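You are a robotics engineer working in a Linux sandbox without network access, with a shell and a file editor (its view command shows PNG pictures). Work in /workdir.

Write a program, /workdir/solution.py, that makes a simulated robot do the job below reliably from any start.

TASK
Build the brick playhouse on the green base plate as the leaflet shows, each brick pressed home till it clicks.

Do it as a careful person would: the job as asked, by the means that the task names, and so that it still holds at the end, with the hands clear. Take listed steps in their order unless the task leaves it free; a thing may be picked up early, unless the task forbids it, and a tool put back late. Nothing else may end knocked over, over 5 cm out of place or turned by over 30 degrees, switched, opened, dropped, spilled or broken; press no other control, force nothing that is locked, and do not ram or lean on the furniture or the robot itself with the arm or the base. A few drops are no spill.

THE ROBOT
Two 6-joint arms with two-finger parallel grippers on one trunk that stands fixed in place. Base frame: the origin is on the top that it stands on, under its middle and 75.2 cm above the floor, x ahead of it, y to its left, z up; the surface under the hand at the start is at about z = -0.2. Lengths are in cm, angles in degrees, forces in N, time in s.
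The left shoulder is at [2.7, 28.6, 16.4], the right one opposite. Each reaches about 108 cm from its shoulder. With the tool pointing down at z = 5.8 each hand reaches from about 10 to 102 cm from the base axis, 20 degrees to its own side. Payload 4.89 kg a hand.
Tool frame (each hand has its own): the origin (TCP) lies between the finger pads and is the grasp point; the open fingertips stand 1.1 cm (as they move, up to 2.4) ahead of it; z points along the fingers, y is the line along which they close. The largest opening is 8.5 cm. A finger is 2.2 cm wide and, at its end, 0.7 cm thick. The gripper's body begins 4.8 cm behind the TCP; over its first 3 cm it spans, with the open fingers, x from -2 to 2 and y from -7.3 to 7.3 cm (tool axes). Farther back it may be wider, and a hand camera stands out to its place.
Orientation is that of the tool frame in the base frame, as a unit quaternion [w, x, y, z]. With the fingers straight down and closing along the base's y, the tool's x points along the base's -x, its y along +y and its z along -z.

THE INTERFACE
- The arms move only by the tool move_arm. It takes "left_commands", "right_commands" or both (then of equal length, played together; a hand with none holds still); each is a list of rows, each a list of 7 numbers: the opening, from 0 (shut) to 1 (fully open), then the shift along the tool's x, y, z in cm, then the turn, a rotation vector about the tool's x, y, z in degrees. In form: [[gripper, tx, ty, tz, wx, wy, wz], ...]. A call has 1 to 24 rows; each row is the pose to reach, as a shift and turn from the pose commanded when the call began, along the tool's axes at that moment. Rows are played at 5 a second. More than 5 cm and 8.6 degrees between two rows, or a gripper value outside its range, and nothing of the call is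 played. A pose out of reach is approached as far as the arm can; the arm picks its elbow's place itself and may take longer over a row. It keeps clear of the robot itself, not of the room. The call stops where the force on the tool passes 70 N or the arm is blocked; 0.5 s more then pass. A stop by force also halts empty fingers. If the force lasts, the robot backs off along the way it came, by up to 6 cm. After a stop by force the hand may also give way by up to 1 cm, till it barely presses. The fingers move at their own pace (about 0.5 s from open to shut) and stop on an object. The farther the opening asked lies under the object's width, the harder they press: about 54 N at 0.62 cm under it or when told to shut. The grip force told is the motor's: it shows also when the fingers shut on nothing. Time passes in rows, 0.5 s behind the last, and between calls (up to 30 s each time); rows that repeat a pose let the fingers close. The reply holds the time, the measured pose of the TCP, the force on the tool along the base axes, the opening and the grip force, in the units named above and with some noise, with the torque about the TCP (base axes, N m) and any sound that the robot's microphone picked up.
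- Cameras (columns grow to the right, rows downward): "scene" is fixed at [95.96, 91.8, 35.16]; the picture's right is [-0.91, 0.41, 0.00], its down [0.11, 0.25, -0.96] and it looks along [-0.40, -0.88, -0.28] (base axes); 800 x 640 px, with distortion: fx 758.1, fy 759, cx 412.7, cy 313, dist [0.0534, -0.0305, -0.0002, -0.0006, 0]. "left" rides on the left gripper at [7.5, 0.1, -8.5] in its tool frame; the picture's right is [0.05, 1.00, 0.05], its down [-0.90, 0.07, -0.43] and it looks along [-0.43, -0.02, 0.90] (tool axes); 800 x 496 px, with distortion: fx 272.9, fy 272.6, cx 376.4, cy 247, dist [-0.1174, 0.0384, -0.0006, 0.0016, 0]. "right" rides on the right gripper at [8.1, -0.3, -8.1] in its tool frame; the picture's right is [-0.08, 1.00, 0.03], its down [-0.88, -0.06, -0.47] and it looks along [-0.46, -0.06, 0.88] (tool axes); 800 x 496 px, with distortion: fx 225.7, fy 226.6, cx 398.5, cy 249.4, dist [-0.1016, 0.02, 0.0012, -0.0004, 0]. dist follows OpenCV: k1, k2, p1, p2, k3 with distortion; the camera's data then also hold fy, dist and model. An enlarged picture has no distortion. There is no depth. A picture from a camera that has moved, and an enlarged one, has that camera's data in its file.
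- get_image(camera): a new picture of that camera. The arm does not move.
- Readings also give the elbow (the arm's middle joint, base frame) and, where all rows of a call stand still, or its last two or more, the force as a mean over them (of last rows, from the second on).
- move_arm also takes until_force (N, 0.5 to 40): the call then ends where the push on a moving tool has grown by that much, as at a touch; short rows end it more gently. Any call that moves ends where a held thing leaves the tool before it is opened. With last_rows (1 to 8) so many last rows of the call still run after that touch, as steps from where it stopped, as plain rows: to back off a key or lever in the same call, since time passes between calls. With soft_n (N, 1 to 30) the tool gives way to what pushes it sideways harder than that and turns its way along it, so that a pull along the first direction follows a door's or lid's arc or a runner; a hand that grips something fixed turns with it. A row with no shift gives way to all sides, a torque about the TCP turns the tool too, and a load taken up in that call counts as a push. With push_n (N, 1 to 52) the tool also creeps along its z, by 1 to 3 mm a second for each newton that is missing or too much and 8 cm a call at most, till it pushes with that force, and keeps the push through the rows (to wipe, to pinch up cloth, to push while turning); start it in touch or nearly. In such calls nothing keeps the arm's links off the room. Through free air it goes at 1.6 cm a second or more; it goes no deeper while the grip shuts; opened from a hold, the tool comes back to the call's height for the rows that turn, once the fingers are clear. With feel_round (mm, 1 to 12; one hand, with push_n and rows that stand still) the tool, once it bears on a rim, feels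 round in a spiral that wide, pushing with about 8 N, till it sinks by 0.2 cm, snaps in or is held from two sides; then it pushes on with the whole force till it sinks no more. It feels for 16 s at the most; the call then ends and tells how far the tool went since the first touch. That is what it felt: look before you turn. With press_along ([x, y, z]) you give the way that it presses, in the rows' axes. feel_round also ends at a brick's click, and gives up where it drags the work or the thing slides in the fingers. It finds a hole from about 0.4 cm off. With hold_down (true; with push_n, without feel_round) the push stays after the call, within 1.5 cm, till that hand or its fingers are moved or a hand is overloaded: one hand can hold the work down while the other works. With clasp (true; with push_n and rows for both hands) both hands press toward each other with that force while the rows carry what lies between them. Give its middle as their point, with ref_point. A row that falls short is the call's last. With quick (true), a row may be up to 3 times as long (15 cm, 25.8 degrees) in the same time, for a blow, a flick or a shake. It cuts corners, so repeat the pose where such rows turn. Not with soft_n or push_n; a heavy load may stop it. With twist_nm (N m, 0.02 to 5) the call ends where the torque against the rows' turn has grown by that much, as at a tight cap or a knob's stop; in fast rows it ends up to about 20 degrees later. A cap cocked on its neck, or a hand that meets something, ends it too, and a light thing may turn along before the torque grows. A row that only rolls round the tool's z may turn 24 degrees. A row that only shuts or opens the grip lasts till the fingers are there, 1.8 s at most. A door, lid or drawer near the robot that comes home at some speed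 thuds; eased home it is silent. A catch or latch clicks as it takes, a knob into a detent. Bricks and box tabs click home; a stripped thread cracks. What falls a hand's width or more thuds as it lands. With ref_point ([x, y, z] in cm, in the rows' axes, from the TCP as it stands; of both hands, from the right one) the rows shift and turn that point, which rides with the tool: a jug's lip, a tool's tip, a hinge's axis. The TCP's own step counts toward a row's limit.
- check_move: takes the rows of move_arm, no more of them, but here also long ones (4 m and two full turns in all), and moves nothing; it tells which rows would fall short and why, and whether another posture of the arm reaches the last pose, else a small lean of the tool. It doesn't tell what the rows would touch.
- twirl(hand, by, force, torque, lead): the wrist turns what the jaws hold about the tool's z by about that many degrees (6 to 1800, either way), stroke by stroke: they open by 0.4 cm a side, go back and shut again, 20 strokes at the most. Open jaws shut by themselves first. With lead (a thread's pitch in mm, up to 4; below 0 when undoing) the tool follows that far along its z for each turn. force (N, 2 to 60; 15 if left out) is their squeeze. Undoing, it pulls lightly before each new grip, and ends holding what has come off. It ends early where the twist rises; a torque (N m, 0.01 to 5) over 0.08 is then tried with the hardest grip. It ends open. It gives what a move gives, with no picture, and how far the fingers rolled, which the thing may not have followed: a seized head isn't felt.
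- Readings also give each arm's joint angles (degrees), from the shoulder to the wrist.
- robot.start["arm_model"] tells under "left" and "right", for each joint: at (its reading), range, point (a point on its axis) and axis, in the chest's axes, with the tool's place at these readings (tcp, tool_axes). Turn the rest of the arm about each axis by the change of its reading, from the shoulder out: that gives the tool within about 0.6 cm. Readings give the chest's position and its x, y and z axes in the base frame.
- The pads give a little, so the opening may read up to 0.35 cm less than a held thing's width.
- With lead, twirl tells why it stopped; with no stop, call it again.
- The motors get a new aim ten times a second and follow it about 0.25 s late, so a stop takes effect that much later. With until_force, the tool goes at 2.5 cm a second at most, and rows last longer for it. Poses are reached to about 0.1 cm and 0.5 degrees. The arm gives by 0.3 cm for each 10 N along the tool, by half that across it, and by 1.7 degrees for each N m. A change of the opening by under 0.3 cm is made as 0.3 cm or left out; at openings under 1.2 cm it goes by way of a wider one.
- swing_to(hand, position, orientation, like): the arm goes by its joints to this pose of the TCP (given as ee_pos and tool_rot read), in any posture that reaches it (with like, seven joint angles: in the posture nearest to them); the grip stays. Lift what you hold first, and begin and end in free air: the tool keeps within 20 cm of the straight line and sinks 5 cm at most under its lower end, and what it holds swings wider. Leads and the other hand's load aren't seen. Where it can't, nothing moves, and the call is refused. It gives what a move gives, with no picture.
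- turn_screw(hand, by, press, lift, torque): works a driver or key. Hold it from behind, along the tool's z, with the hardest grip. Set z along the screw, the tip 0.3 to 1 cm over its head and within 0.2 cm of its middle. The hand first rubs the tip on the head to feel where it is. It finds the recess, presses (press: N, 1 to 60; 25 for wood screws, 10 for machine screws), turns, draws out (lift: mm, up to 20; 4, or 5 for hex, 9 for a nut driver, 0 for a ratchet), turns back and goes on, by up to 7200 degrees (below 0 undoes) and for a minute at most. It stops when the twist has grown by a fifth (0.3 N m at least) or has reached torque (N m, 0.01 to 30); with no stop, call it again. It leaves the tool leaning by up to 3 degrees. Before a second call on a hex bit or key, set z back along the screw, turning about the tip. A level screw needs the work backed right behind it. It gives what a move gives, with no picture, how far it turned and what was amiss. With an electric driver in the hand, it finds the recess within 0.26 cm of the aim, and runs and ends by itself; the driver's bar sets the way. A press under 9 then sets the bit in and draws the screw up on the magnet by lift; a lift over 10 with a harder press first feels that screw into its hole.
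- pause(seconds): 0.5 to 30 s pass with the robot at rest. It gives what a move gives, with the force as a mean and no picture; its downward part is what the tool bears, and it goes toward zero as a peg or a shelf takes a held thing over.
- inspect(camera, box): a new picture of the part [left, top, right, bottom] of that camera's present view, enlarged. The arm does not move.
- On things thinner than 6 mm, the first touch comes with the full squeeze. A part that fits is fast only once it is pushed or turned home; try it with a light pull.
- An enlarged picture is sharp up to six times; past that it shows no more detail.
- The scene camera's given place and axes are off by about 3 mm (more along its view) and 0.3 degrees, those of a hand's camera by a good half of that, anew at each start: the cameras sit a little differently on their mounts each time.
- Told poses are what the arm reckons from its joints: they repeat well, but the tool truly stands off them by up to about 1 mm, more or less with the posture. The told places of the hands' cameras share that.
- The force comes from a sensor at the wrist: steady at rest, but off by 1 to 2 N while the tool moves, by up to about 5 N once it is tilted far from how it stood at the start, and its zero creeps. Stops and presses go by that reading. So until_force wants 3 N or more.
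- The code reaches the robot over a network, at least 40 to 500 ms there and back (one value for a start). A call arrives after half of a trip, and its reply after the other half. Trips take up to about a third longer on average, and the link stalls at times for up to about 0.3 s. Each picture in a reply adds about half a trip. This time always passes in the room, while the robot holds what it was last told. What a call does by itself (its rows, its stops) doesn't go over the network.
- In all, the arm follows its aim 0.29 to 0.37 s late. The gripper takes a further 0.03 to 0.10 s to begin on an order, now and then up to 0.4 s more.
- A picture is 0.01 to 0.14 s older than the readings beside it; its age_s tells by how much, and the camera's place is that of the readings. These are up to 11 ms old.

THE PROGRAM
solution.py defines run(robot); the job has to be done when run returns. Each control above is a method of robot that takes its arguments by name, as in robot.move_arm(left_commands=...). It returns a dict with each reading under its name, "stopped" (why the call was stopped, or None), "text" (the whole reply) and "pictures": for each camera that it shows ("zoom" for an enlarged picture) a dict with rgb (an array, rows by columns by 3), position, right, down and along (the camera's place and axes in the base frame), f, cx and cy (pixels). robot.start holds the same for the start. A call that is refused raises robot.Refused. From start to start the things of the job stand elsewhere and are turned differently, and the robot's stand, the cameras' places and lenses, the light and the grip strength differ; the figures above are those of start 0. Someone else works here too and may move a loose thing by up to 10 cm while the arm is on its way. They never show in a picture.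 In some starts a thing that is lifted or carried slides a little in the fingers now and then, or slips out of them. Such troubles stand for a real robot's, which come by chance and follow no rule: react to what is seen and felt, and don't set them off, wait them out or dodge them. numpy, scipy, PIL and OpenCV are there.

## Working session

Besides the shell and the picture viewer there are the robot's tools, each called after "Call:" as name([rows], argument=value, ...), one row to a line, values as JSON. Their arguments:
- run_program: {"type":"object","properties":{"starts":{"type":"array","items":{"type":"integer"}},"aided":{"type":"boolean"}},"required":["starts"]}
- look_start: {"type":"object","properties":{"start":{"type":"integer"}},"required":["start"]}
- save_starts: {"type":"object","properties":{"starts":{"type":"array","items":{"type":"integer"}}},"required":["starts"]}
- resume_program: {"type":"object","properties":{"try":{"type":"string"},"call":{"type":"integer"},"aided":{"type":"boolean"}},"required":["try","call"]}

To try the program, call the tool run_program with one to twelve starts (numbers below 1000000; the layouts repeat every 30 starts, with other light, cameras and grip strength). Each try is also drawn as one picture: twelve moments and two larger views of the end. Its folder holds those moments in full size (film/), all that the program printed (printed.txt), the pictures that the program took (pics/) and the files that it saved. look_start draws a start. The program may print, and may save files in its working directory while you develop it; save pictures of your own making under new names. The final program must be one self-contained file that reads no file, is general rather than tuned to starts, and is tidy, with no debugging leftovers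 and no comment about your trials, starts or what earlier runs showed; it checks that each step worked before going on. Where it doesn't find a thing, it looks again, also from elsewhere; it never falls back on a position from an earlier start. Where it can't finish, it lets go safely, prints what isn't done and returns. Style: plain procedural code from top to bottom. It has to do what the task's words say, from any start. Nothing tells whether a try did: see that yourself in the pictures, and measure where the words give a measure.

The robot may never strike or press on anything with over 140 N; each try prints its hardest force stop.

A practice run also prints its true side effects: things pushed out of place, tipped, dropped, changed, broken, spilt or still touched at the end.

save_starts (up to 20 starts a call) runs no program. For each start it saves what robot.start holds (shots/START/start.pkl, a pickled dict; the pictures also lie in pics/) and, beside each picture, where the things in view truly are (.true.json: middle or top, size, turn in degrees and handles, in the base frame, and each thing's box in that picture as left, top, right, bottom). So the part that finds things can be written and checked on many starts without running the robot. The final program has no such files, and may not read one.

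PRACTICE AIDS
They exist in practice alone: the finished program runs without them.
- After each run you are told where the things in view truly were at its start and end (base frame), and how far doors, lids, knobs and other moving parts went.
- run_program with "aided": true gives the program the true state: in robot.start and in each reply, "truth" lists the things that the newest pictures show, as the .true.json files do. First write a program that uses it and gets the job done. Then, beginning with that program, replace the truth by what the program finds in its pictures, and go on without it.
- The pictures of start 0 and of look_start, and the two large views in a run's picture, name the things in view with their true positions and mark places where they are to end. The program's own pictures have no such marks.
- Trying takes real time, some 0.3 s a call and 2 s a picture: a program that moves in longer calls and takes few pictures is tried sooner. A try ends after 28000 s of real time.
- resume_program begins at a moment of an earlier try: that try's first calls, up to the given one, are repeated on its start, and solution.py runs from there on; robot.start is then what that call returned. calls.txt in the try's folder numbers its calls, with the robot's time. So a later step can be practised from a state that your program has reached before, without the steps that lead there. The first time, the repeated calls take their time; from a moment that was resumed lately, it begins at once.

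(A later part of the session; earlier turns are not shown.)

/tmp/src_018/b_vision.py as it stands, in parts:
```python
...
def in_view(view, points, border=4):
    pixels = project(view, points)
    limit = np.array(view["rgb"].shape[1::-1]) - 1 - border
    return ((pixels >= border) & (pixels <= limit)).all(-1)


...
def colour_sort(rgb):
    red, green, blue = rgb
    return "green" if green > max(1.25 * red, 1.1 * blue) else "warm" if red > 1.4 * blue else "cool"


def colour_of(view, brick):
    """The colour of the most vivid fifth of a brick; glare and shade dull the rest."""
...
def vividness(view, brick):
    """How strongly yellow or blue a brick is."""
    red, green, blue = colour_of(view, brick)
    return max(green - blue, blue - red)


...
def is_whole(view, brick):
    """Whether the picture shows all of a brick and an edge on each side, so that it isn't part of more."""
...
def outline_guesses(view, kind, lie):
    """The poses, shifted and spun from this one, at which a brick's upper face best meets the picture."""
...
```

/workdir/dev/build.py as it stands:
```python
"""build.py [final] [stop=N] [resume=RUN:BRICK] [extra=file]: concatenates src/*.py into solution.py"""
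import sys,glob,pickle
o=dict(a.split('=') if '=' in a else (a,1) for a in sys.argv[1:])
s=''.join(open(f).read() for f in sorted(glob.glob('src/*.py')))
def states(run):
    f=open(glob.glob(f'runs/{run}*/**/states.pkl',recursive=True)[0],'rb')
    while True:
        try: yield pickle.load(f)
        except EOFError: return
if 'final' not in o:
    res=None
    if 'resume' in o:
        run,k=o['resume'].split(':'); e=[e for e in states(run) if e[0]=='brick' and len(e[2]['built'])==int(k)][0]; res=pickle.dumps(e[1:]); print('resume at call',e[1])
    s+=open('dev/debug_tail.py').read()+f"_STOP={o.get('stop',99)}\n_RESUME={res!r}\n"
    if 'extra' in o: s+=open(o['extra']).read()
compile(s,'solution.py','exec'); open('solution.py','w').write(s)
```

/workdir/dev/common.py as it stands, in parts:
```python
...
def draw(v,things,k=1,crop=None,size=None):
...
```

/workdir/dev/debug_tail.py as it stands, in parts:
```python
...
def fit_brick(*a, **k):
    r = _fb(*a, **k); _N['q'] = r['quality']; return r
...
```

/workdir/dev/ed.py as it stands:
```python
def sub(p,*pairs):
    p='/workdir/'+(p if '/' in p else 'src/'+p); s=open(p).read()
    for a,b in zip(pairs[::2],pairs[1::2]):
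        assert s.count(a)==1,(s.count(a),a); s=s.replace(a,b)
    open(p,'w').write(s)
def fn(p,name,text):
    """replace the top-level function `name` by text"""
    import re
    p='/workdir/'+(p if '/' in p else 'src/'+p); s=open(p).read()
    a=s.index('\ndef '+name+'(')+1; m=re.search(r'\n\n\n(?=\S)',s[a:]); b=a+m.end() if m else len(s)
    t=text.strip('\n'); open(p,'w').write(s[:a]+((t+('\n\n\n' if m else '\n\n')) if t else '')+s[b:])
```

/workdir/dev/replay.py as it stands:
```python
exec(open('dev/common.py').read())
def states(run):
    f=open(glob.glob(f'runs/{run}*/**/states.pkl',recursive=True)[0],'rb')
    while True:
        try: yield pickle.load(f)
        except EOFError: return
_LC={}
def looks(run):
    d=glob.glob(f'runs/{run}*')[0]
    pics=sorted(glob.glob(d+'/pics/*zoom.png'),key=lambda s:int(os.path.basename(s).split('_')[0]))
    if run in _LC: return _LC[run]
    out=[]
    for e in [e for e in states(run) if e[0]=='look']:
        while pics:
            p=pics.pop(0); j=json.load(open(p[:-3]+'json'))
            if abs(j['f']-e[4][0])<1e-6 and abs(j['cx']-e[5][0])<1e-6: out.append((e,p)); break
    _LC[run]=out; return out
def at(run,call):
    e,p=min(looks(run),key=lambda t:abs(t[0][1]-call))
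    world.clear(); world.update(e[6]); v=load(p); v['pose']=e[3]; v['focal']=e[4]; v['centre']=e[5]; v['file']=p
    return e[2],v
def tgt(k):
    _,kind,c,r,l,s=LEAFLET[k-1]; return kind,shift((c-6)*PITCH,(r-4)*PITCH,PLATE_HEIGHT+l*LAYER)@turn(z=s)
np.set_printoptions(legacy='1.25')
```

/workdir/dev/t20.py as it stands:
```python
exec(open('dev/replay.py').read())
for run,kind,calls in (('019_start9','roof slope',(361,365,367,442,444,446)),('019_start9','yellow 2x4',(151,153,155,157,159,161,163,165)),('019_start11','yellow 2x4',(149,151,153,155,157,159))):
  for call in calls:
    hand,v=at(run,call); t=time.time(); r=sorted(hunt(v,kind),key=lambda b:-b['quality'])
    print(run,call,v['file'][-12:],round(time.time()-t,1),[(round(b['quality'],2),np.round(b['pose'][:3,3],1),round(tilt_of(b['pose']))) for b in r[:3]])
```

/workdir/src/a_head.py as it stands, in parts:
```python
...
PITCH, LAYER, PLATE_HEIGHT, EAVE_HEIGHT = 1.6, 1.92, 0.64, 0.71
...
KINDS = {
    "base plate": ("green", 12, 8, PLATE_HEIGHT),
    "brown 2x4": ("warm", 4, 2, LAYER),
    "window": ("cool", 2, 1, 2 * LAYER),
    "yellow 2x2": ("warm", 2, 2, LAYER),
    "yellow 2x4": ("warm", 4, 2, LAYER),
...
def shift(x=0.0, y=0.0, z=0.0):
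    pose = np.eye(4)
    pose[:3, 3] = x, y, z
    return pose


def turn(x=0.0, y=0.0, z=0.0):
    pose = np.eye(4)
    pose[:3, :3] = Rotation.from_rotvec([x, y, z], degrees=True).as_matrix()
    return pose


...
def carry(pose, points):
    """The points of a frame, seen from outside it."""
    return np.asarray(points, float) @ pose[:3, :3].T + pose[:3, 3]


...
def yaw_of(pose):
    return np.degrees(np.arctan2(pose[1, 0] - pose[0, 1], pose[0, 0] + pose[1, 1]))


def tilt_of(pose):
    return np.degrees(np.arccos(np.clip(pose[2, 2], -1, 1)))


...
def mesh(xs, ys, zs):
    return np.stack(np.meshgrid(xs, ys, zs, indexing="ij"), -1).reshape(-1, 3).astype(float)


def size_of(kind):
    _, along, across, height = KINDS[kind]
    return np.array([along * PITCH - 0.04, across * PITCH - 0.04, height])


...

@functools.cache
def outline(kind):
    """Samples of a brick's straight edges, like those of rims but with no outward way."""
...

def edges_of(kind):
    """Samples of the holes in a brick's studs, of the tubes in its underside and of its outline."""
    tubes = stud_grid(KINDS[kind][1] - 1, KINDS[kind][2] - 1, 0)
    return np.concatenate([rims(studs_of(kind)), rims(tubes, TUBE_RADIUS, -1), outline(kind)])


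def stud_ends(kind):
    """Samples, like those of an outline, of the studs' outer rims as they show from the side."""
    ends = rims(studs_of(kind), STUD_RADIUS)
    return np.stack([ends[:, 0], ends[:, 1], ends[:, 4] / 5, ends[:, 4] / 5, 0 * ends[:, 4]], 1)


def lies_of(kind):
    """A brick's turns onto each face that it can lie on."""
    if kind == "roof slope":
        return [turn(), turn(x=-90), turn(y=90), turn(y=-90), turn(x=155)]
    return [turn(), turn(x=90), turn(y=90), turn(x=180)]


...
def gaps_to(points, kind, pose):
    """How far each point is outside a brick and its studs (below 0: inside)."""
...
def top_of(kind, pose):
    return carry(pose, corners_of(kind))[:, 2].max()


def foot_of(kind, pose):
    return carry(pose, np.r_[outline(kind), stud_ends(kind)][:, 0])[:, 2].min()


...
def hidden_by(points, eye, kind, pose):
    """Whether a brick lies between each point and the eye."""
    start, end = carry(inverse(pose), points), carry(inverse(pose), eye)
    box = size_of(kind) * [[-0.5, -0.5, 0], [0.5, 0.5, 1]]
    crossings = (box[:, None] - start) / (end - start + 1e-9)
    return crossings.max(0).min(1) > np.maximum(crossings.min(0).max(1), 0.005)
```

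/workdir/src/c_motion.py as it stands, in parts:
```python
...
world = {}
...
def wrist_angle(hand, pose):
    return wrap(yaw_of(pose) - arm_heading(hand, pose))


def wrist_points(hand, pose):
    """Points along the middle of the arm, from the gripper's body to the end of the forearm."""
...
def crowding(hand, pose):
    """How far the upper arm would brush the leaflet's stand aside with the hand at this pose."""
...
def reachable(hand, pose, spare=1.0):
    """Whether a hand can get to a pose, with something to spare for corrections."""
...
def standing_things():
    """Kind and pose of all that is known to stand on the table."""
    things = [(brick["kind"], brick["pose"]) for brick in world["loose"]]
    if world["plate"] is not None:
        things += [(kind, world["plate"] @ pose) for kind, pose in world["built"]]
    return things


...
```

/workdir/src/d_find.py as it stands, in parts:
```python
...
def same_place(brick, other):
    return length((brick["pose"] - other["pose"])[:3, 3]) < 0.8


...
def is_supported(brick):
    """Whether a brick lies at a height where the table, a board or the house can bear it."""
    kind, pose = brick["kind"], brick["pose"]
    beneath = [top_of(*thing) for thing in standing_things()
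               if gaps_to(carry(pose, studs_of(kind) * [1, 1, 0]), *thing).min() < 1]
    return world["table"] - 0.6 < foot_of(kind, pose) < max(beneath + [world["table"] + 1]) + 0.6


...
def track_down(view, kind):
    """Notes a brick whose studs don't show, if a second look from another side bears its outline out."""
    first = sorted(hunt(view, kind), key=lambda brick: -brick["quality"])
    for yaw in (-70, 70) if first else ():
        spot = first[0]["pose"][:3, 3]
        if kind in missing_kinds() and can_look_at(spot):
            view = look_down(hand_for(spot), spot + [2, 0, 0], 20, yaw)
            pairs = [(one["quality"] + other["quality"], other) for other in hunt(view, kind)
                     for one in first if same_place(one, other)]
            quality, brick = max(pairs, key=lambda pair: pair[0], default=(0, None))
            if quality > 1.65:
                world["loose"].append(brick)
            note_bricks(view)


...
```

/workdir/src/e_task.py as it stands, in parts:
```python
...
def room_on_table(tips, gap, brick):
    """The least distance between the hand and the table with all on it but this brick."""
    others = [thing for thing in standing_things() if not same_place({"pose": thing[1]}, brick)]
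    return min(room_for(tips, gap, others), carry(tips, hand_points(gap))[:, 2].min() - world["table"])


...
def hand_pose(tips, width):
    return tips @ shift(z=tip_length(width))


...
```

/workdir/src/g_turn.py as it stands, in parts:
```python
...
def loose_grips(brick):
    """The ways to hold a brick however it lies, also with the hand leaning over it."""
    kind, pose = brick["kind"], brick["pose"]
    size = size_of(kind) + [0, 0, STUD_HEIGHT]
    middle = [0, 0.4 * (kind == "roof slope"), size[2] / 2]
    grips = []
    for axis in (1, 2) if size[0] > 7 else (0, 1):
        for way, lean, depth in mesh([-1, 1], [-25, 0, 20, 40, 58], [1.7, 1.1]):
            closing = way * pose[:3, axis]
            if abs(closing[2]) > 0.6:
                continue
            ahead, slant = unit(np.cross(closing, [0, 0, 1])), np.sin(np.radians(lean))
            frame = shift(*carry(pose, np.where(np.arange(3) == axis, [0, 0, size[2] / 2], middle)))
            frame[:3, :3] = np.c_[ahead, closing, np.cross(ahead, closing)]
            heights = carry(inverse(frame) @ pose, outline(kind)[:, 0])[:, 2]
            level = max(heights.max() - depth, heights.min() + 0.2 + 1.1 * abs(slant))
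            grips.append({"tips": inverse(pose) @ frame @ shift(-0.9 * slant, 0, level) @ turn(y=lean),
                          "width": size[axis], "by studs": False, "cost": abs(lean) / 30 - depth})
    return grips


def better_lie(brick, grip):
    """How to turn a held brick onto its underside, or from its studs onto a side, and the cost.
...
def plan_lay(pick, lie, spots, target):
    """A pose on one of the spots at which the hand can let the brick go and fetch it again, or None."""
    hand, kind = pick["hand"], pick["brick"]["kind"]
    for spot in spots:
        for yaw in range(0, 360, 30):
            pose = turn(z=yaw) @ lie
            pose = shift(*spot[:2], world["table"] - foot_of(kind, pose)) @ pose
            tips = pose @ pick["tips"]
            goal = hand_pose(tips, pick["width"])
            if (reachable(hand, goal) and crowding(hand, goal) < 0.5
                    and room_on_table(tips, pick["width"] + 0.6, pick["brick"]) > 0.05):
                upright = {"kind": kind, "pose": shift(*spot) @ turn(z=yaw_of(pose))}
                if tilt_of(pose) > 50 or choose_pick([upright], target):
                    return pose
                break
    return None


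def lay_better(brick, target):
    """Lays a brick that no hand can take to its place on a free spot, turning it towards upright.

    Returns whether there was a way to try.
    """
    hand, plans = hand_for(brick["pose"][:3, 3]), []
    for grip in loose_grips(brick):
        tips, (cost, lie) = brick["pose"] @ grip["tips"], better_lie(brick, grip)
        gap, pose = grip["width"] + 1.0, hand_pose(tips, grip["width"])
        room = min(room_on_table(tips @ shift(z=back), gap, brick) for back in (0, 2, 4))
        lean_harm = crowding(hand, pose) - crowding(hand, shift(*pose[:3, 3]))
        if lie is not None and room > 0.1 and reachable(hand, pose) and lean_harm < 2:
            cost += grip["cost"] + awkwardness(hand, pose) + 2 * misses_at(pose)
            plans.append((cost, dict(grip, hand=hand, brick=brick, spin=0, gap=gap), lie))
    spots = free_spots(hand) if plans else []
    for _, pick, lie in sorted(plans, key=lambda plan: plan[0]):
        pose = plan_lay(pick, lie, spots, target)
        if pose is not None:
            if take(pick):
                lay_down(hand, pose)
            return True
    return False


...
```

View /workdir/dev/m1.png

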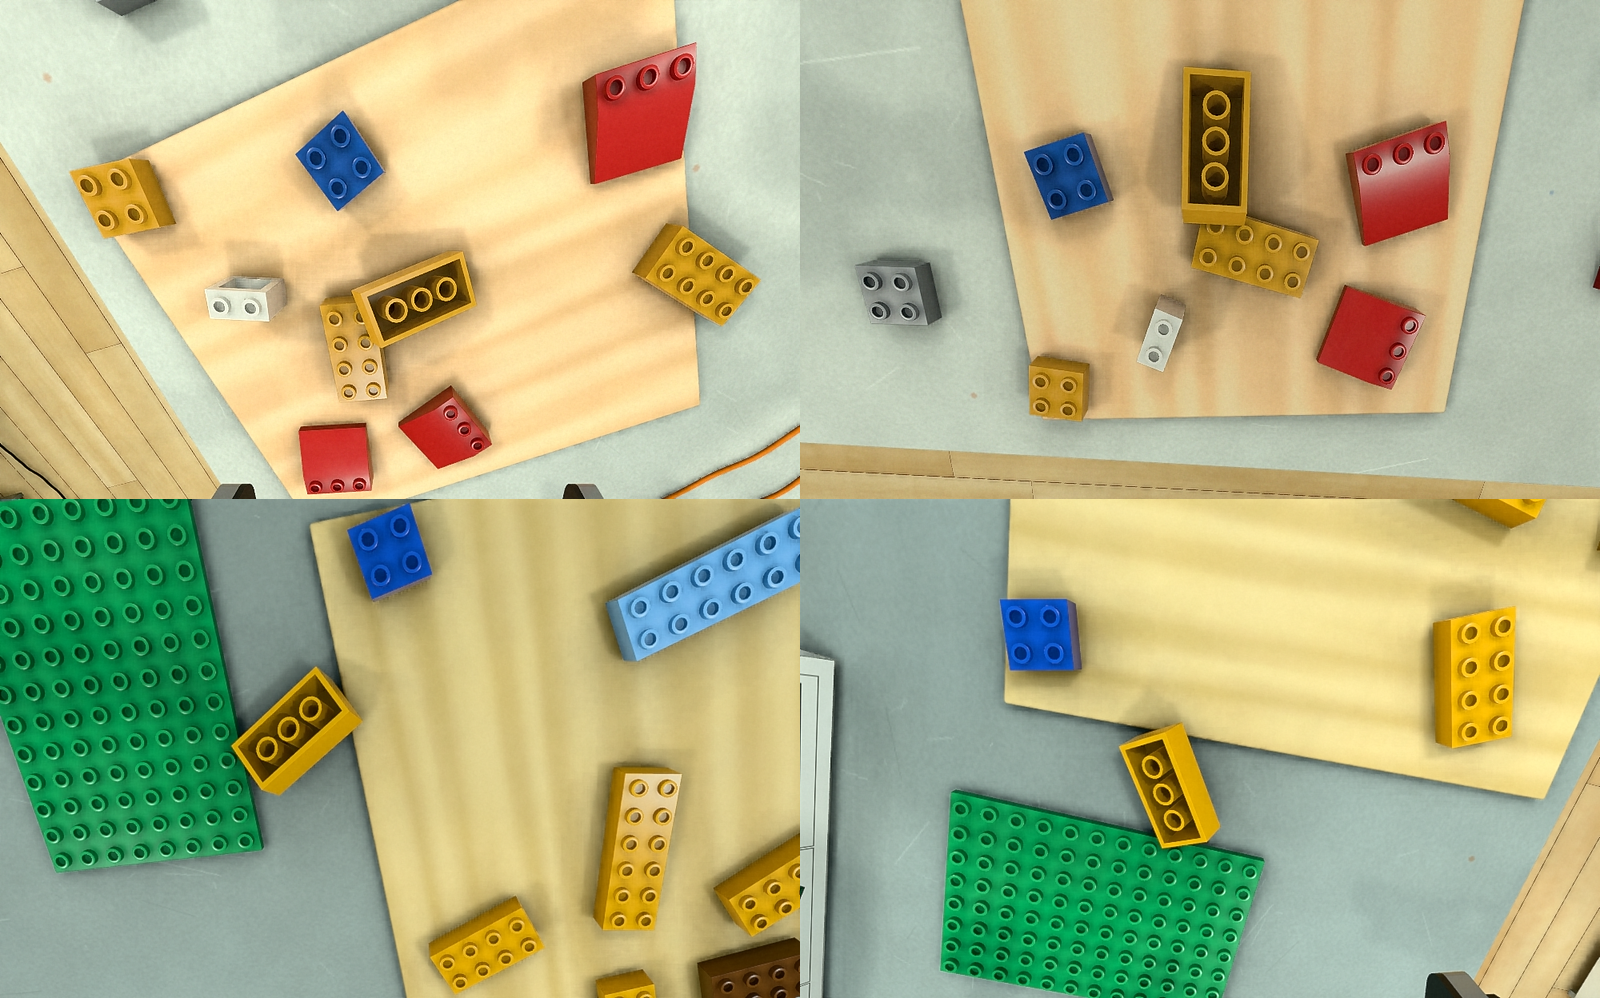

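```bash
cd /workdir && python3 - <<'E'
exec(open('dev/ed.py').read())
fn('d_find.py','hunt','''
def hunt(view, kind, hints=()):
    """The fits of a kind's outline to what is not yet known in a view, on whatever face it may lie."""
    guesses, middle = list(hints), [0, 0, size_of(kind)[2] / 2]
    house = max(top_of(*thing) for thing in world["built"]) if in_view(view, world["plate"][:3, 3]) else 1
    for lie, level in itertools.product(lies_of(kind), [0, *np.arange(0.85, house, LAYER)]):
        poses = outline_guesses(view, kind, shift(z=world["table"] + level - foot_of(kind, lie)) @ lie)
        spots = np.reshape([carry(pose, middle) for pose in poses], (-1, 3))
        unknown = np.all([gaps_to(spots, *thing) > 0.1 for thing in standing_things()], 0)
        guesses += [shift(*spots[k]) @ turn(z=spin) @ shift(*-spots[k]) @ poses[k]
                    for k in np.flatnonzero(unknown)[:15]
                    for spin in range(0, 360, 90 if kind == "roof slope" else 180)]
    bricks, ends = [], np.tile(stud_ends(kind), (2, 1, 1))
    for guess in guesses:
        if tilt_of(guess) > 135:
            leans = mesh(range(-24, 25, 12), range(-24, 25, 12), [0])
            guess = fit_brick(kind, view, [guess @ turn(*lean) for lean in leans])["pose"]
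        shown = ~hidden_by(carry(guess, ends[:, 0]), view["pose"][:3, 3], kind, guess)
        bricks.append(fit_brick(kind, view, [guess], 1, np.r_[edges_of(kind), ends[shown]]))
    return [dict(brick, vivid=vividness(view, brick)) for brick in bricks
            if brick["quality"] > 0.74 and is_whole(view, brick) and is_supported(brick)
            and (kind == "window" or colour_sort(colour_of(view, brick)) == KINDS[kind][0])]
''')
sub('d_find.py','''            pairs = [(one["quality"] + other["quality"], other) for other in hunt(view, kind)
                     for one in first if same_place(one, other)]''','''            pairs = [(one["quality"] + other["quality"], other)
                     for other in hunt(view, kind, [brick["pose"] for brick in first])
                     for one in first if same_place(one, other)]''')
sub('a_head.py','def edges_of(kind):','@functools.cache\ndef edges_of(kind):')
E
sed -i 's/(361,365,367,442,444,446)/(361,367,442)/' dev/t20.py; python3 dev/t20.py; cat dev/t16.py; cat src/e_task.py; cat src/c_motion.py
```

```text
019_start9 361 410_zoom.png 13.7 [(1.0, array([55.5, 20.5,  2. ]), 155)]
019_start9 367 416_zoom.png 13.2 [(0.97, array([55.5, 20.5,  2. ]), 155), (0.97, array([55.5, 20.5,  2. ]), 155), (0.84, array([48.8, 18.9,  3.7]), 91)]
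019_start9 442 496_zoom.png 13.0 [(1.0, array([55.5, 20.6,  2.1]), 154), (1.0, array([55.5, 20.6,  2.1]), 154), (0.99, array([67.3, 22.4,  2. ]), 155)]
019_start9 151 186_zoom.png 9.7 [(0.97, array([55.6, 19.1,  3.5]), 157), (0.96, array([55.5, 19.1,  3.6]), 157), (0.96, array([55.5, 19.1,  3.6]), 157)]
019_start9 153 189_zoom.png 8.0 [(0.98, array([55.5, 19. ,  3.6]), 157), (0.98, array([55.5, 19. ,  3.6]), 157), (0.98, array([55.5, 19. ,  3.5]), 157)]
019_start9 155 191_zoom.png 10.3 [(0.94, array([55.5, 19. ,  3.6]), 158), (0.94, array([55.5, 19. ,  3.6]), 158), (0.93, array([55.5, 19. ,  3.6]), 157)]
019_start9 157 194_zoom.png 10.4 [(0.84, array([55.5, 19.1,  3.5]), 157), (0.84, array([55.5, 19.1,  3.5]), 157), (0.81, array([55.5, 19.1,  3.7]), 157)]
019_start9 159 196_zoom.png 8.2 [(0.93, array([55.5, 19. ,  3.6]), 157), (0.92, array([55.5, 19. ,  3.6]), 157), (0.91, array([55.5, 19. ,  3.6]), 157)]
019_start9 161 199_zoom.png 7.4 [(0.79, array([41.3, 23.3,  3.6]), 90), (0.76, array([41.5, 23.1,  4.6]), 91)]
019_start9 163 201_zoom.png 9.7 []
019_start9 165 204_zoom.png 9.9 [(0.97, array([55.5, 19. ,  3.7]), 157), (0.97, array([55.5, 19. ,  3.6]), 157), (0.77, array([55.8, 19.7,  2.1]), 94)]
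019_start11 149 182_zoom.png 8.4 [(0.83, array([50. , 21.6,  1.8]), 86)]
019_start11 151 185_zoom.png 8.9 [(0.82, array([49.6, 23.2,  3.4]), 91)]
019_start11 153 187_zoom.png 9.7 [(0.92, array([49.4, 20.8,  1.9]), 152), (0.91, array([49.4, 20.8,  1.9]), 152), (0.75, array([50. , 20.8,  4. ]), 91)]
019_start11 155 190_zoom.png 8.9 []
019_start11 157 192_zoom.png 8.0 []
019_start11 159 195_zoom.png 8.9 [(0.91, array([49.4, 20.7,  1.9]), 152), (0.91, array([49.4, 20.7,  1.9]), 152), (0.91, array([49.4, 20.7,  1.9]), 152)]
exec(open('dev/replay.py').read())
from t12 import T
for (run,c,kind),(_,c2,_) in zip(T[::2],T[1::2]):
    R=[]
    for cc in (c,c2):
        h,v=at(run,cc); world['loose']=[b for b in world['loose'] if b['quality']>0.5 and tilt_of(b['pose'])<35 and not (run=='016_start10' and b['pose'][0,3]>72)]
        R.append(hunt(v,kind))
    P=sorted([(a['quality']+b['quality'],b) for a in R[0] for b in R[1] if same_place(a,b)],key=lambda p:-p[0]); U=[]
    for q,b in P:
        if not any(same_place(b,u) for _,u in U): U.append((q,b))
    print(run[-2:],c,kind,len(R[0]),len(R[1]),*[f"| {q:.2f} {b['pose'][:3,3].round(1)} z{b['pose'][:3,2].round(1)} v{b['vivid']:.0f}" for q,b in U[:2]])

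# ---------------------------------------------------------------- choosing a grip

def hand_points(gap):
    """Points on the fingers, their links, the camera and the gripper's body, from between the fingertips."""
    fingers = np.concatenate([
        mesh(np.linspace(-1.1, 1.1, 7), [0, 0.35, 0.7], [0, 0.35]),
        mesh(np.linspace(-1.1, 1.1, 5), [0, 0.7, 1.35], np.linspace(0.8, 3.6, 5)),
        mesh(np.linspace(-2, 2, 5), [0, 1.2, 2.4], [4.0]),
        mesh(np.linspace(-2, 2, 5), [3, 4.5], [6.0])]) + [0, gap / 2, 0]
    return np.concatenate([fingers, fingers * [1, -1, 1], mesh([-11, -8.5, -6], [-2.5, 0, 2.5], [7.8]),
                           mesh([4.2], [-3, 0, 3], [10, 12.5, 15])])


def room_for(tips, gap, things):
    """The least distance between the hand, with its fingertips at this pose, and the things."""
    points = carry(tips, hand_points(gap))
    near = [thing for thing in things if length(thing[1][:2, 3] - tips[:2, 3]) < 18]
    return min([gaps_to(points, *thing).min() for thing in near] + [5.0])


def room_on_table(tips, gap, brick):
    """The least distance between the hand and the table with all on it but this brick."""
    others = [thing for thing in standing_things() if not same_place({"pose": thing[1]}, brick)]
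    return min(room_for(tips, gap, others), carry(tips, hand_points(gap))[:, 2].min() - world["table"])


def grips_on(kind):
    """The ways to hold a brick: the fingertips' pose on it, the width held and a cost."""
    long, wide, height = size_of(kind)
    studs = studs_of(kind)
    level = height - (1.6 if kind == "window" else 1.0)
    ways = []
    if kind != "roof slope":
        reach = min(long / 2 - 1.1, 1.7)
        ways += [(shift(x, 0, level), wide, abs(x) + (kind == "window"))
                 for x in np.arange(-1.6, 1.7, 0.4) if abs(x) < reach]
    if long < 7:
        middle = -0.6 if kind == "roof slope" else 0.0
        ways += [(shift(0, middle + y, level) @ turn(z=90), long, 0.1 * long + 2 * abs(y))
                 for y in (-0.3, 0, 0.3)]
    if kind == "window":
        ways += [(shift(z=0.8) @ tips, width, cost + 1.5) for tips, width, cost in ways]
    else:
        ways += [(shift(x, studs[:, 1].mean(), height + 0.12), np.ptp(studs[:, 1]) + 2 * STUD_RADIUS, 3 + abs(x))
                 for x in np.unique(studs[:, 0])[1:] - PITCH / 2]
    return [{"tips": tips @ turn(z=flip), "width": width, "cost": cost, "by studs": tips[2, 3] > height}
            for tips, width, cost in ways for flip in (0, 180)]


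def hand_pose(tips, width):
    return tips @ shift(z=tip_length(width))


def awkwardness(hand, pose):
    """A cost for a wrist near its stop and for a camera or an upper arm near the leaflet's stand."""
    camera = max(12 - gap_to_stand(carry(pose, [-10, 0, 8])), 0)
    return max(abs(wrist_angle(hand, pose)) - 100, 0) / 150 + 0.3 * (camera + crowding(hand, pose))


def placing_grips(hand, kind, target):
    """The grips with which a brick can be brought to its place on the plate."""
    grips = []
    for grip in grips_on(kind):
        tips = shift(z=0.35 * grip["by studs"]) @ target @ grip["tips"]
        pose = hand_pose(world["plate"] @ tips, grip["width"])
        room = room_for(tips, grip["width"] + 0.5, world["built"])
        if room > (0.0 if grip["by studs"] else 0.25) and reachable(hand, pose):
            outlook = 0.08 * length(carry(tips, [-8, 0, 0])[:2])
            grips.append(dict(grip, cost=grip["cost"] + outlook + awkwardness(hand, pose)))
    return grips


def misses_at(pose):
    """How often a grip at about this pose of the hand has failed for the present brick."""
    return sum(abs(carry(pose - other, 3 * np.eye(3))).max() < 0.7 for other in world["missed"])


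def best_pick(hand, brick, grips):
    """The best of the grips for a brick as it lies, or None."""
    kind, (long, wide, _) = brick["kind"], size_of(brick["kind"])
    picks = []
    for spin in range(0, 360, 360 if kind == "roof slope" else 90 if long == wide else 180):
        for grip in grips:
            tips = brick["pose"] @ turn(z=spin) @ grip["tips"]
            pose = hand_pose(tips, grip["width"])
            for slack in (0.55,) if grip["by studs"] else (1.0, 0.5):
                gap = grip["width"] + slack
                room = room_on_table(tips, gap, brick)
                if room > (0.03 if grip["by studs"] else 0.12) and reachable(hand, pose) and misses_at(pose) < 2:
                    cost = grip["cost"] + awkwardness(hand, pose) + 5 * max(0.5 - room, 0) - slack
                    cost += misses_at(pose)
                    picks.append(dict(grip, cost=cost, hand=hand, brick=brick, spin=spin, gap=gap))
    return min(picks, key=lambda pick: pick["cost"], default=None)


def choose_pick(bricks, target):
    """The best hand, brick and grip for a place on the plate, or None."""
    picks = []
    for hand in HANDS if bricks else ():
        grips = placing_grips(hand, bricks[0]["kind"], target)
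        for brick in bricks:
            across = -HANDS[hand] * brick["pose"][1, 3]
            pick = best_pick(hand, brick, grips) if across < 22 and tilt_of(brick["pose"]) < 35 else None
            if pick:
                picks.append(dict(pick, cost=pick["cost"] + 0.3 * max(across + 5, 0)))
    return min(picks, key=lambda pick: pick["cost"], default=None)


# ---------------------------------------------------------------- the arms
# A hand's frame is its tool frame turned upright: z points from the fingertips to the wrist and
# the camera rides on the side of -x.

HANDS = {"left": 1, "right": -1}
UPRIGHT = np.diag([-1.0, 1.0, -1.0, 1.0])
FULL_GAP, HAND_LENGTH = 8.52, 24.2
SHOULDER_HEIGHT, UPPER_ARM, FOREARM, ARM_OFFSET, WRIST_LENGTH = 16.4, 42.5, 39.2, 13.3, 10.0
ROW_SHIFT, ROW_TURN, HIGH = 4.8, 8.0, 29.0

# What is known of the robot and the room; run() fills it.
world = {}


def tip_length(gap):
    """How far the fingertips stand ahead of the tool's origin at this opening."""
    return np.interp(gap, [0, 1.6, 3.2, 4.8, 6.4, 7.4, 8.5], [2.42, 2.45, 2.36, 2.17, 1.83, 1.52, 1.1])


def measured(hand):
    w, x, y, z = world["reading"][hand + "_tool_rot"]
    pose = shift(*world["reading"][hand + "_ee_pos"])
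    pose[:3, :3] = Rotation.from_quat([x, y, z, w]).as_matrix()
    return pose @ UPRIGHT


def finger_gap(hand):
    return world["reading"][hand + "_finger_gap"]


def fingertips(hand):
    return measured(hand) @ shift(z=-tip_length(finger_gap(hand)))


def force_on(hand):
    return np.array(world["reading"][hand + "_force"])


def arm_heading(hand, pose):
    x, y = carry(pose, [0, 0, HAND_LENGTH])[:2] - world[hand]["foot"]
    aside = np.arcsin(ARM_OFFSET / max(np.hypot(x, y), ARM_OFFSET))
    return np.degrees(np.arctan2(y, x) + HANDS[hand] * aside)


def wrist_angle(hand, pose):
    return wrap(yaw_of(pose) - arm_heading(hand, pose))


def wrist_points(hand, pose):
    """Points along the middle of the arm, from the gripper's body to the end of the forearm."""
    across = carry(turn(z=arm_heading(hand, pose)), [0, 1, 0])
    body, wrist = carry(pose, [[0, 0, 10], [0, 0, HAND_LENGTH]])
    behind = wrist + WRIST_LENGTH * unit(np.cross(pose[:3, 2], across))
    joints = [body, wrist, behind, behind + ARM_OFFSET * HANDS[hand] * across]
    return np.concatenate([np.linspace(a, b, 4) for a, b in zip(joints, joints[1:])])


def gap_to_stand(points):
    local = carry(inverse(world["stand"] @ turn(y=-STAND_LEAN)), points)
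    return length(local - np.clip(local, [-1, -STAND_WIDTH / 2, 0], [0, STAND_WIDTH / 2, STAND_LENGTH])).min()


def clear_of_stand(hand, pose, round_tips, round_wrist=6.5):
    """Whether the fingers, the gripper, its camera and the wrist keep off the leaflet's stand."""
    bulk = np.r_[carry(pose, [[0, -3, 6], [0, 3, 6], [-7.5, 0, 9]]), wrist_points(hand, pose)]
    return gap_to_stand(bulk) > round_wrist and gap_to_stand(carry(pose, [0, 0, -2])) > round_tips


def crowding(hand, pose):
    """How far the upper arm would brush the leaflet's stand aside with the hand at this pose."""
    shoulder = shift(*world[hand]["foot"], SHOULDER_HEIGHT) @ turn(z=arm_heading(hand, pose))
    x, _, z = carry(inverse(shoulder), wrist_points(hand, pose)[-1])
    bend = (UPPER_ARM ** 2 + x * x + z * z - FOREARM ** 2) / (2 * UPPER_ARM * np.hypot(x, z))
    rise = np.degrees(np.arctan2(z, x) + np.arccos(min(bend, 1)))
    points = mesh(np.linspace(0, 25, 11), [-ARM_OFFSET * HANDS[hand]], [0])
    return max(7 - gap_to_stand(carry(shoulder @ turn(y=-rise), points)), 0)


def reachable(hand, pose, spare=1.0):
    """Whether a hand can get to a pose, with something to spare for corrections."""
    points = wrist_points(hand, pose)
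    stretch = points[-1] - [*world[hand]["foot"], SHOULDER_HEIGHT]
    return (abs(wrist_angle(hand, pose)) < 173 - 6 * spare - tilt_of(pose) / 3
            and length(stretch[:2]) > 12 + spare and length(stretch) < UPPER_ARM + FOREARM - 1 - spare
            and points[3:, 2].min() > world["table"] + 11 and clear_of_stand(hand, pose, 1, 5.7 + spare))


def path(hand, start, goal, step=ROW_SHIFT):
    """The poses of a straight way, turning to the side that the wrist allows."""
    ends = []
    for pose in (start, goal):
        yaw = arm_heading(hand, pose) + wrist_angle(hand, pose)
        ends.append(np.r_[pose[:3, 3], turn_of(pose @ turn(z=-yaw)), yaw])
    change = ends[1] - ends[0]
    count = int(max(length(change[:3]) / step, length(change[3:]) / ROW_TURN)) + 1
    return [shift(*values[:3]) @ turn(*values[3:6]) @ turn(z=values[6])
            for values in np.linspace(*ends, count + 1)[1:]]


def listen(reply):
    """Counts the bricks that have clicked home and not popped up again."""
    for line in reply["text"].splitlines():
        if line.startswith("heard"):
            world["clicks"] += line.count("click") - line.count("pop")


def play(paths, **options):
    """Takes the hands along their poses. Returns whether they got to the end unstopped."""
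    count = max(map(len, paths.values()))
    for first in range(0, count, 21):
        parts = {hand: (poses + poses[-1:] * count)[first:min(first + 21, count)]
                 for hand, poses in paths.items()}
        commands = {}
        for hand, poses in parts.items():
            steps = [UPRIGHT @ inverse(world[hand]["aim"]) @ pose @ UPRIGHT for pose in poses]
            opening = min(world[hand]["gap"] / FULL_GAP, 1.0)
            commands[hand + "_commands"] = [np.r_[opening, step[:3, 3], turn_of(step)].tolist()
                                            for step in steps]
        reply = world["reading"] = world["robot"].move_arm(**commands, **options)
        listen(reply)
        for hand, poses in parts.items():
            follow_aim(hand, poses, reply["stopped"])
        if reply["stopped"]:
            return False
    return True


def follow_aim(hand, poses, stopped):
    """Keeps track of the commanded pose, round which the measured one scatters a little."""
    now, aim = measured(hand), poses[-1]
    if stopped:
        way = [pose for start, goal in zip([world[hand]["aim"]] + poses, poses)
               for pose in path(hand, start, goal, 0.04)]
        aim = min(way, key=lambda pose: length(pose[:3, 3] - now[:3, 3]))
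    error, load = inverse(aim) @ now, length(force_on(hand))
    if length(error[:3, 3]) > 0.3 + 0.07 * load or length(turn_of(error)) > 1.2 + 0.2 * load:
        aim = now
    elif load < 6:
        aim = aim @ shift(*error[:3, 3] * [0.6, 0.6, 0.3 * (load < 2)]) @ turn(*0.4 * turn_of(error))
    world[hand]["aim"] = aim


def move(hand, *legs, **options):
    """Takes a hand along legs, each a goal and the length of the steps that lead to it."""
    poses = [world[hand]["aim"]]
    for goal, step in legs:
        poses += path(hand, poses[-1], goal, step)
    return play({hand: poses[1:]}, **options)


def set_fingers(hand, gap):
    world[hand]["gap"] = gap
    play({hand: [world[hand]["aim"]] * 2})


def raised(pose, height):
    """The pose, lifted to this height if it lies lower."""
    return shift(z=max(height - pose[2, 3], 0)) @ pose


def standing_things():
    """Kind and pose of all that is known to stand on the table."""
    things = [(brick["kind"], brick["pose"]) for brick in world["loose"]]
    if world["plate"] is not None:
        things += [(kind, world["plate"] @ pose) for kind, pose in world["built"]]
    return things


def travel(hand, goal):
    """Takes a hand to a pose, with its fingers and its load clear of all that stands on the way."""
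    other, = set(HANDS) - {hand}
    park(other)
    start, load = world[hand]["aim"], world[hand]["load"]
    way = np.linspace(start[:2, 3], goal[:2, 3], 20)
    tops = [top_of(*thing) for thing in standing_things() if length(way - thing[1][:2, 3]).min() < 14]
    hanging = 2.5 if load is None else max(pose[2, 3] - foot_of(load["kind"], pose @ load["held"])
                                           for pose in (start, goal))
    height = max(tops + [world["table"] + 3.2]) + 1.8 + hanging
    while height < HIGH + 3 and not all(clear_of_stand(hand, pose, 7)
                                        for pose in path(hand, raised(start, height), raised(goal, height))):
        height += 2
    poses = [raised(start, height), raised(goal, height), goal]
    legs = [(pose, ROW_SHIFT if load is None else 3.0)
            for pose, last in zip(poses, [start] + poses) if not np.allclose(pose, last)]
    return not legs or move(hand, *legs)


def park(*hands):
    """Folds the arms back, out of each other's way and clear of the leaflet's stand."""
    paths = {}
    for hand in hands:
        start, goal = world[hand]["aim"], shift(36, 39 * HANDS[hand], HIGH + 3)
        if length(start[:3, 3] - goal[:3, 3]) > 1:
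            paths[hand] = path(hand, start, raised(start, HIGH - 3)) + path(hand, raised(start, HIGH - 3), goal)
    if paths:
        play(paths)


def look(hand, points):
    """An enlarged picture of these points from a hand's camera."""
    whole = dict(world[hand]["lens"], pose=measured(hand) @ world[hand]["mount"])
    size = np.array(whole["rgb"].shape[1::-1])
    pixels = project(whole, points)
    low = np.clip(pixels.min(0), 0, size - 40)
    high = np.clip(pixels.max(0), low + 40, size)
    reply = world["robot"].inspect(camera=hand, box=[int(side) for side in (*low, *high)])
    listen(reply)
    picture = reply["pictures"]["zoom"]
    return make_view(picture, camera_pose(picture) @ world[hand]["camera error"])


def look_down(hand, spot, height=HIGH, yaw=0.0, half=(12, 18)):
    """Takes a hand over a spot and looks at the table round it."""
    if world[hand]["load"] is None:
        world[hand]["gap"] = FULL_GAP
    frame = shift(*spot[:2]) @ turn(z=yaw)
    while not clear_of_stand(hand, frame @ shift(1, 0, height), 7):
        height += 2
    travel(hand, frame @ shift(1, 0, height))
    return look(hand, carry(frame, mesh([-half[0], half[0]], [-half[1], half[1]], [2.5])))


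def hand_for(spot):
    """The hand that is at work with a brick, or else the one on the spot's side."""
    return max(HANDS, key=lambda hand: (world[hand]["load"] is not None, HANDS[hand] * spot[1]))
```

```bash
cd /workdir && cat > dev/t22.py <<'E'
exec(open('dev/replay.py').read())
hand,v=at('019_start13',200); world['missed']=[]
brick=[b for b in world['loose'] if b['kind']=='window'][0]; print(brick['pose']); hand='right'
for grip in loose_grips(brick):
    tips, (cost, lie) = brick["pose"] @ grip["tips"], better_lie(brick, grip)
    gap, pose = grip["width"] + 1.0, hand_pose(tips, grip["width"])
    room = min(room_on_table(tips @ shift(z=back), gap, brick) for back in (0, 2, 4))
    lean_harm = crowding(hand, pose) - crowding(hand, shift(*pose[:3, 3]))
    if lie is not None: print(round(tilt_of(tips)),round(yaw_of(tips)),'room',round(room,2),'reach',reachable(hand,pose),round(wrist_angle(hand,pose)),'harm',round(lean_harm,1),round(crowding(hand,pose),1),wrist_points(hand,pose)[3:,2].min())
E
python3 dev/t22.py; for s in 8 13 9 11; do echo == $s; grep -E "push_stand|put_stand_back|watch_stand" runs/019_start$s/log.txt | tail -22 | sed -E 's/ +/ /g' | cut -c1-120 | grep -v "push_stand = "; done
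```

```text
[[ -0.06   0.01  -1.    51.57]
 [ -1.     0.01   0.06 -48.74]
 [  0.01   1.     0.01   0.62]
 [  0.     0.     0.     1.  ]]
25 -3 room 0.09 reach True 31 harm 0 0 20.835292218066023
25 -3 room 0.09 reach True 31 harm 0 0 20.835292218066023
58 177 room 0.09 reach False -133 harm 0 0 7.674103729067497
58 177 room 0.09 reach False -133 harm 0 0 7.674103729067497
== 8
[1] watch_stand True [28.6 8.1 0. ]y-1.8t[0. 0.]
[69] watch_stand True [31. 8.1 0. ]y-8.1t[0. 0.]
[178] watch_stand False [31. 8. 0.]y-8.1t[0. 0.]
[196] watch_stand False [31. 8. 0.]y-8.1t[0. 0.]
[216] watch_stand False [31. 8. 0.]y-8.1t[0. 0.]
[233] watch_stand True [32.2 7.8 0. ]y-11.4t[0. 0.]
[400] > push_stand ([-4.6 21.5 5. ], [0 1 0], 4.500)
[403] > put_stand_back ()
[405] watch_stand True [31.3 5. 0. ]y-12.9t[0. 0.]
[405] > push_stand ([-2.6 16. 4.5], [1 0 0], 5.925)
[410] watch_stand True [28.6 6.2 0. ]y-7.2t[0. 0.]
[410] put_stand_back = True 
[410] > push_stand ([ -4.6 -21.5 5. ], [ 0 -1 0], 4.500)
[413] > put_stand_back ()
[415] watch_stand True [29.4 10.7 0. ]y-6.9t[0. 0.]
[415] put_stand_back = False 
[415] > put_stand_back ()
[416] put_stand_back = False 
== 13
[136] watch_stand False [28.2 1. 0. ]y2.4t[0. 0.]
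[155] watch_stand True [29. 0.4 0. ]y2.1t[0. 0.]
[174] watch_stand True [28.2 1. 0. ]y1.8t[0. 0.]
[191] watch_stand False [28.2 1. 0. ]y1.8t[0. 0.]
[272] > push_stand ([-4.6 21.5 5. ], [0 1 0], 4.500)
[275] > put_stand_back ()
[277] watch_stand True [28.1 -3.4 0. ]y1.2t[0. 0.]
[277] > push_stand ([ -4.6 -21.5 5. ], [ 0 -1 0], 4.532)
[282] watch_stand True [27.6 1.5 0. ]y3.0t[0. 0.]
[282] put_stand_back = True 
[282] > push_stand ([ -4.6 -21.5 5. ], [ 0 -1 0], 4.500)
[285] > put_stand_back ()
[287] watch_stand True [29.1 6. 0. ]y0.3t[0. 0.]
[287] > push_stand ([-4.6 21.5 5. ], [0 1 0], 4.823)
[292] watch_stand True [28.5 1.2 0. ]y-1.5t[0. 0.]
[292] put_stand_back = True 
[292] > put_stand_back ()
[293] put_stand_back = False 
== 9
[503] > put_stand_back ()
[505] watch_stand True [ 31. -14.1 0. ]y7.8t[0. 0.]
[505] > push_stand ([ -2.6 -16. 4.5], [1 0 0], 5.144)
[510] > push_stand ([ -4.6 -21.5 5. ], [ 0 -1 0], 5.077)
[515] watch_stand True [29.8 -9.8 0. ]y6.9t[0. 0.]
[515] > push_stand ([ -2.6 -16. 4.5], [1 0 0], 3.825)
[520] watch_stand True [ 27.8 -10.2 0. ]y3.0t[0. 0.]
[520] put_stand_back = True 
[520] > push_stand ([ -4.6 -21.5 5. ], [ 0 -1 0], 4.500)
[523] > put_stand_back ()
[525] watch_stand True [27.4 -6.2 0. ]y3.9t[0. 0.]
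[525] > push_stand ([-4.6 21.5 5. ], [0 1 0], 3.215)
[530] watch_stand True [ 27.7 -10.1 0. ]y3.3t[0. 0.]
[530] put_stand_back = True 
[530] > put_stand_back ()
[531] put_stand_back = False 
== 11
[62] watch_stand True [32.1 4.8 0. ]y-2.7t[0. 0.]
[302] watch_stand False [32.2 4.9 0. ]y-2.7t[0. 0.]
[317] watch_stand False [32.2 4.9 0. ]y-2.7t[0. 0.]
[403] watch_stand False [32.2 4.9 0. ]y-2.7t[0. 0.]
[425] watch_stand False [32.2 4.9 0. ]y-2.7t[0. 0.]
[466] watch_stand False [32.3 4.3 0. ]y-4.5t[0. 0.]
[483] watch_stand True [32.8 4.8 0. ]y-4.2t[0. 0.]
[503] watch_stand True [32.3 4.2 0. ]y-4.8t[0. 0.]
[527] > push_stand ([-4.6 21.5 5. ], [0 1 0], 4.500)
[530] > put_stand_back ()
[532] put_stand_back = False 
[532] > push_stand ([ -4.6 -21.5 5. ], [ 0 -1 0], 4.500)
[535] > put_stand_back ()
[537] watch_stand True [32.1 12.1 0. ]y-0.6t[0. 0.]
[537] > push_stand ([-4.6 21.5 5. ], [0 1 0], 6.928)
[542] watch_stand True [32.2 7.6 0. ]y-5.4t[0. 0.]
[542] put_stand_back = True 
[542] > put_stand_back ()
[543] put_stand_back = False 
```

```bash
cd /workdir && python3 - <<'E'
exec(open('dev/ed.py').read())
sub('g_turn.py','heights.min() + 0.2 + 1.1','heights.min() + 0.25 + 1.1','if lie is not None and room > 0.1 and','if lie is not None and room > 0 and','pick["brick"]) > 0.05):','pick["brick"]) > 0):')
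E
python3 dev/t16.py | cut -c1-150; python3 dev/build.py
```

```text
t8 90 yellow 2x2 4 4 | 1.91 [44.8 19.   0.7] z[-0.5 -0.9  0. ] v149
t8 112 roof slope 4 1 | 1.94 [ 54.3 -42.    1.5] z[ 1.  0. -0.] v24
t8 131 grey 2x2 8 8 | 1.82 [ 57.2 -15.9   1.2] z[ 1.  0. -0.] v22 | 1.72 [ 59.2 -15.9   1.2] z[-1.  0. -0.] v21
t8 150 brown 2x4 7 3 | 1.80 [ 63.3 -44.8   0.8] z[0.5 0.9 0. ] v55
t8 172 light blue 2x6 4 4 | 1.86 [45.1  6.9  3.7] z[-0.5 -0.9 -0. ] v115 | 1.53 [44.  5.  4.] z[ 0.5  0.9 -0. ] v115
t8 203 yellow 2x4 7 8 | 1.83 [59.7 41.9  1.2] z[ 0.  1. -0.] v127 | 1.81 [60.  47.5 -0.2] z[ 0. -0.  1.] v128
t8 226 yellow 2x6 4 2 | 1.93 [60.6 42.1  2.1] z[ 0. -0. -1.] v106
t9 82 roof slope 2 2 | 1.87 [60.  45.   2.2] z[-1. -0. -0.] v6
t9 101 grey 2x2 5 7 | 1.81 [63.   0.9  1.5] z[ 0.9  0.5 -0. ] v7 | 1.63 [64.7  2.   1.2] z[-0.9 -0.5  0. ] v7
t9 121 brown 2x4 4 6 | 1.99 [57.5 -0.4  2. ] z[-0.  0. -1.] v35
t9 145 roof slope 0 3
t9 162 yellow 2x4 4 4
t9 179 blue 2x2 4 4 | 1.96 [61.7 38.8  1.9] z[ 0. -0. -1.] v101
10 37 brown 2x4 4 5 | 1.70 [ 74.  -42.6   0.1] z[ 0.1 -0.1  1. ] v28
```

```bash
cd /workdir && cat dev/t12.py | head -5 | cut -c1-600; cat > dev/t20.py <<'E'
exec(open('dev/replay.py').read())
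from t12 import T
ims=[]
for run,call,kind in T:
  if run.endswith('t9') and 140<call<170:
    hand,v=at(run,call); world['loose']=[b for b in world['loose'] if b['quality']>0.5 and tilt_of(b['pose'])<35]; r=sorted(hunt(v,kind),key=lambda b:-b['quality'])
    print(run,call,kind,[(round(b['quality'],2),np.round(b['pose'][:3,3],1),round(tilt_of(b['pose']))) for b in r[:4]]); ims.append(cv2.resize(draw(v,r[:1]),(800,500)))
cv2.imwrite('dev/m1.png',np.vstack([np.hstack(ims[:2]),np.hstack(ims[2:4])]))
E
python3 dev/t20.py
```

```text
exec(open('dev/replay.py').read())
def middle_of(b): return carry(b['pose'],[0,0,size_of(b['kind'])[2]/2])
def cands(view,kind):
    out=[]
    for lie in lies_of(kind):
017_start9 145 roof slope []
017_start9 147 roof slope [(0.96, array([42.8, 18.7,  2.6]), 90), (0.89, array([42.8, 18.7,  2.6]), 90), (0.89, array([42.8, 18.7,  2.6]), 90)]
017_start9 162 yellow 2x4 [(0.97, array([52. , 13.8,  2.7]), 179), (0.97, array([52. , 13.8,  2.7]), 179), (0.96, array([52. , 13.8,  2.7]), 179), (0.96, array([52. , 13.8,  2.7]), 179)]
017_start9 164 yellow 2x4 [(0.9, array([53.2, 13.9,  4.1]), 88), (0.89, array([53.3, 14. ,  4.2]), 88), (0.87, array([51.9, 12.6,  4.1]), 88), (0.87, array([51.9, 12.6,  4.1]), 88)]
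```

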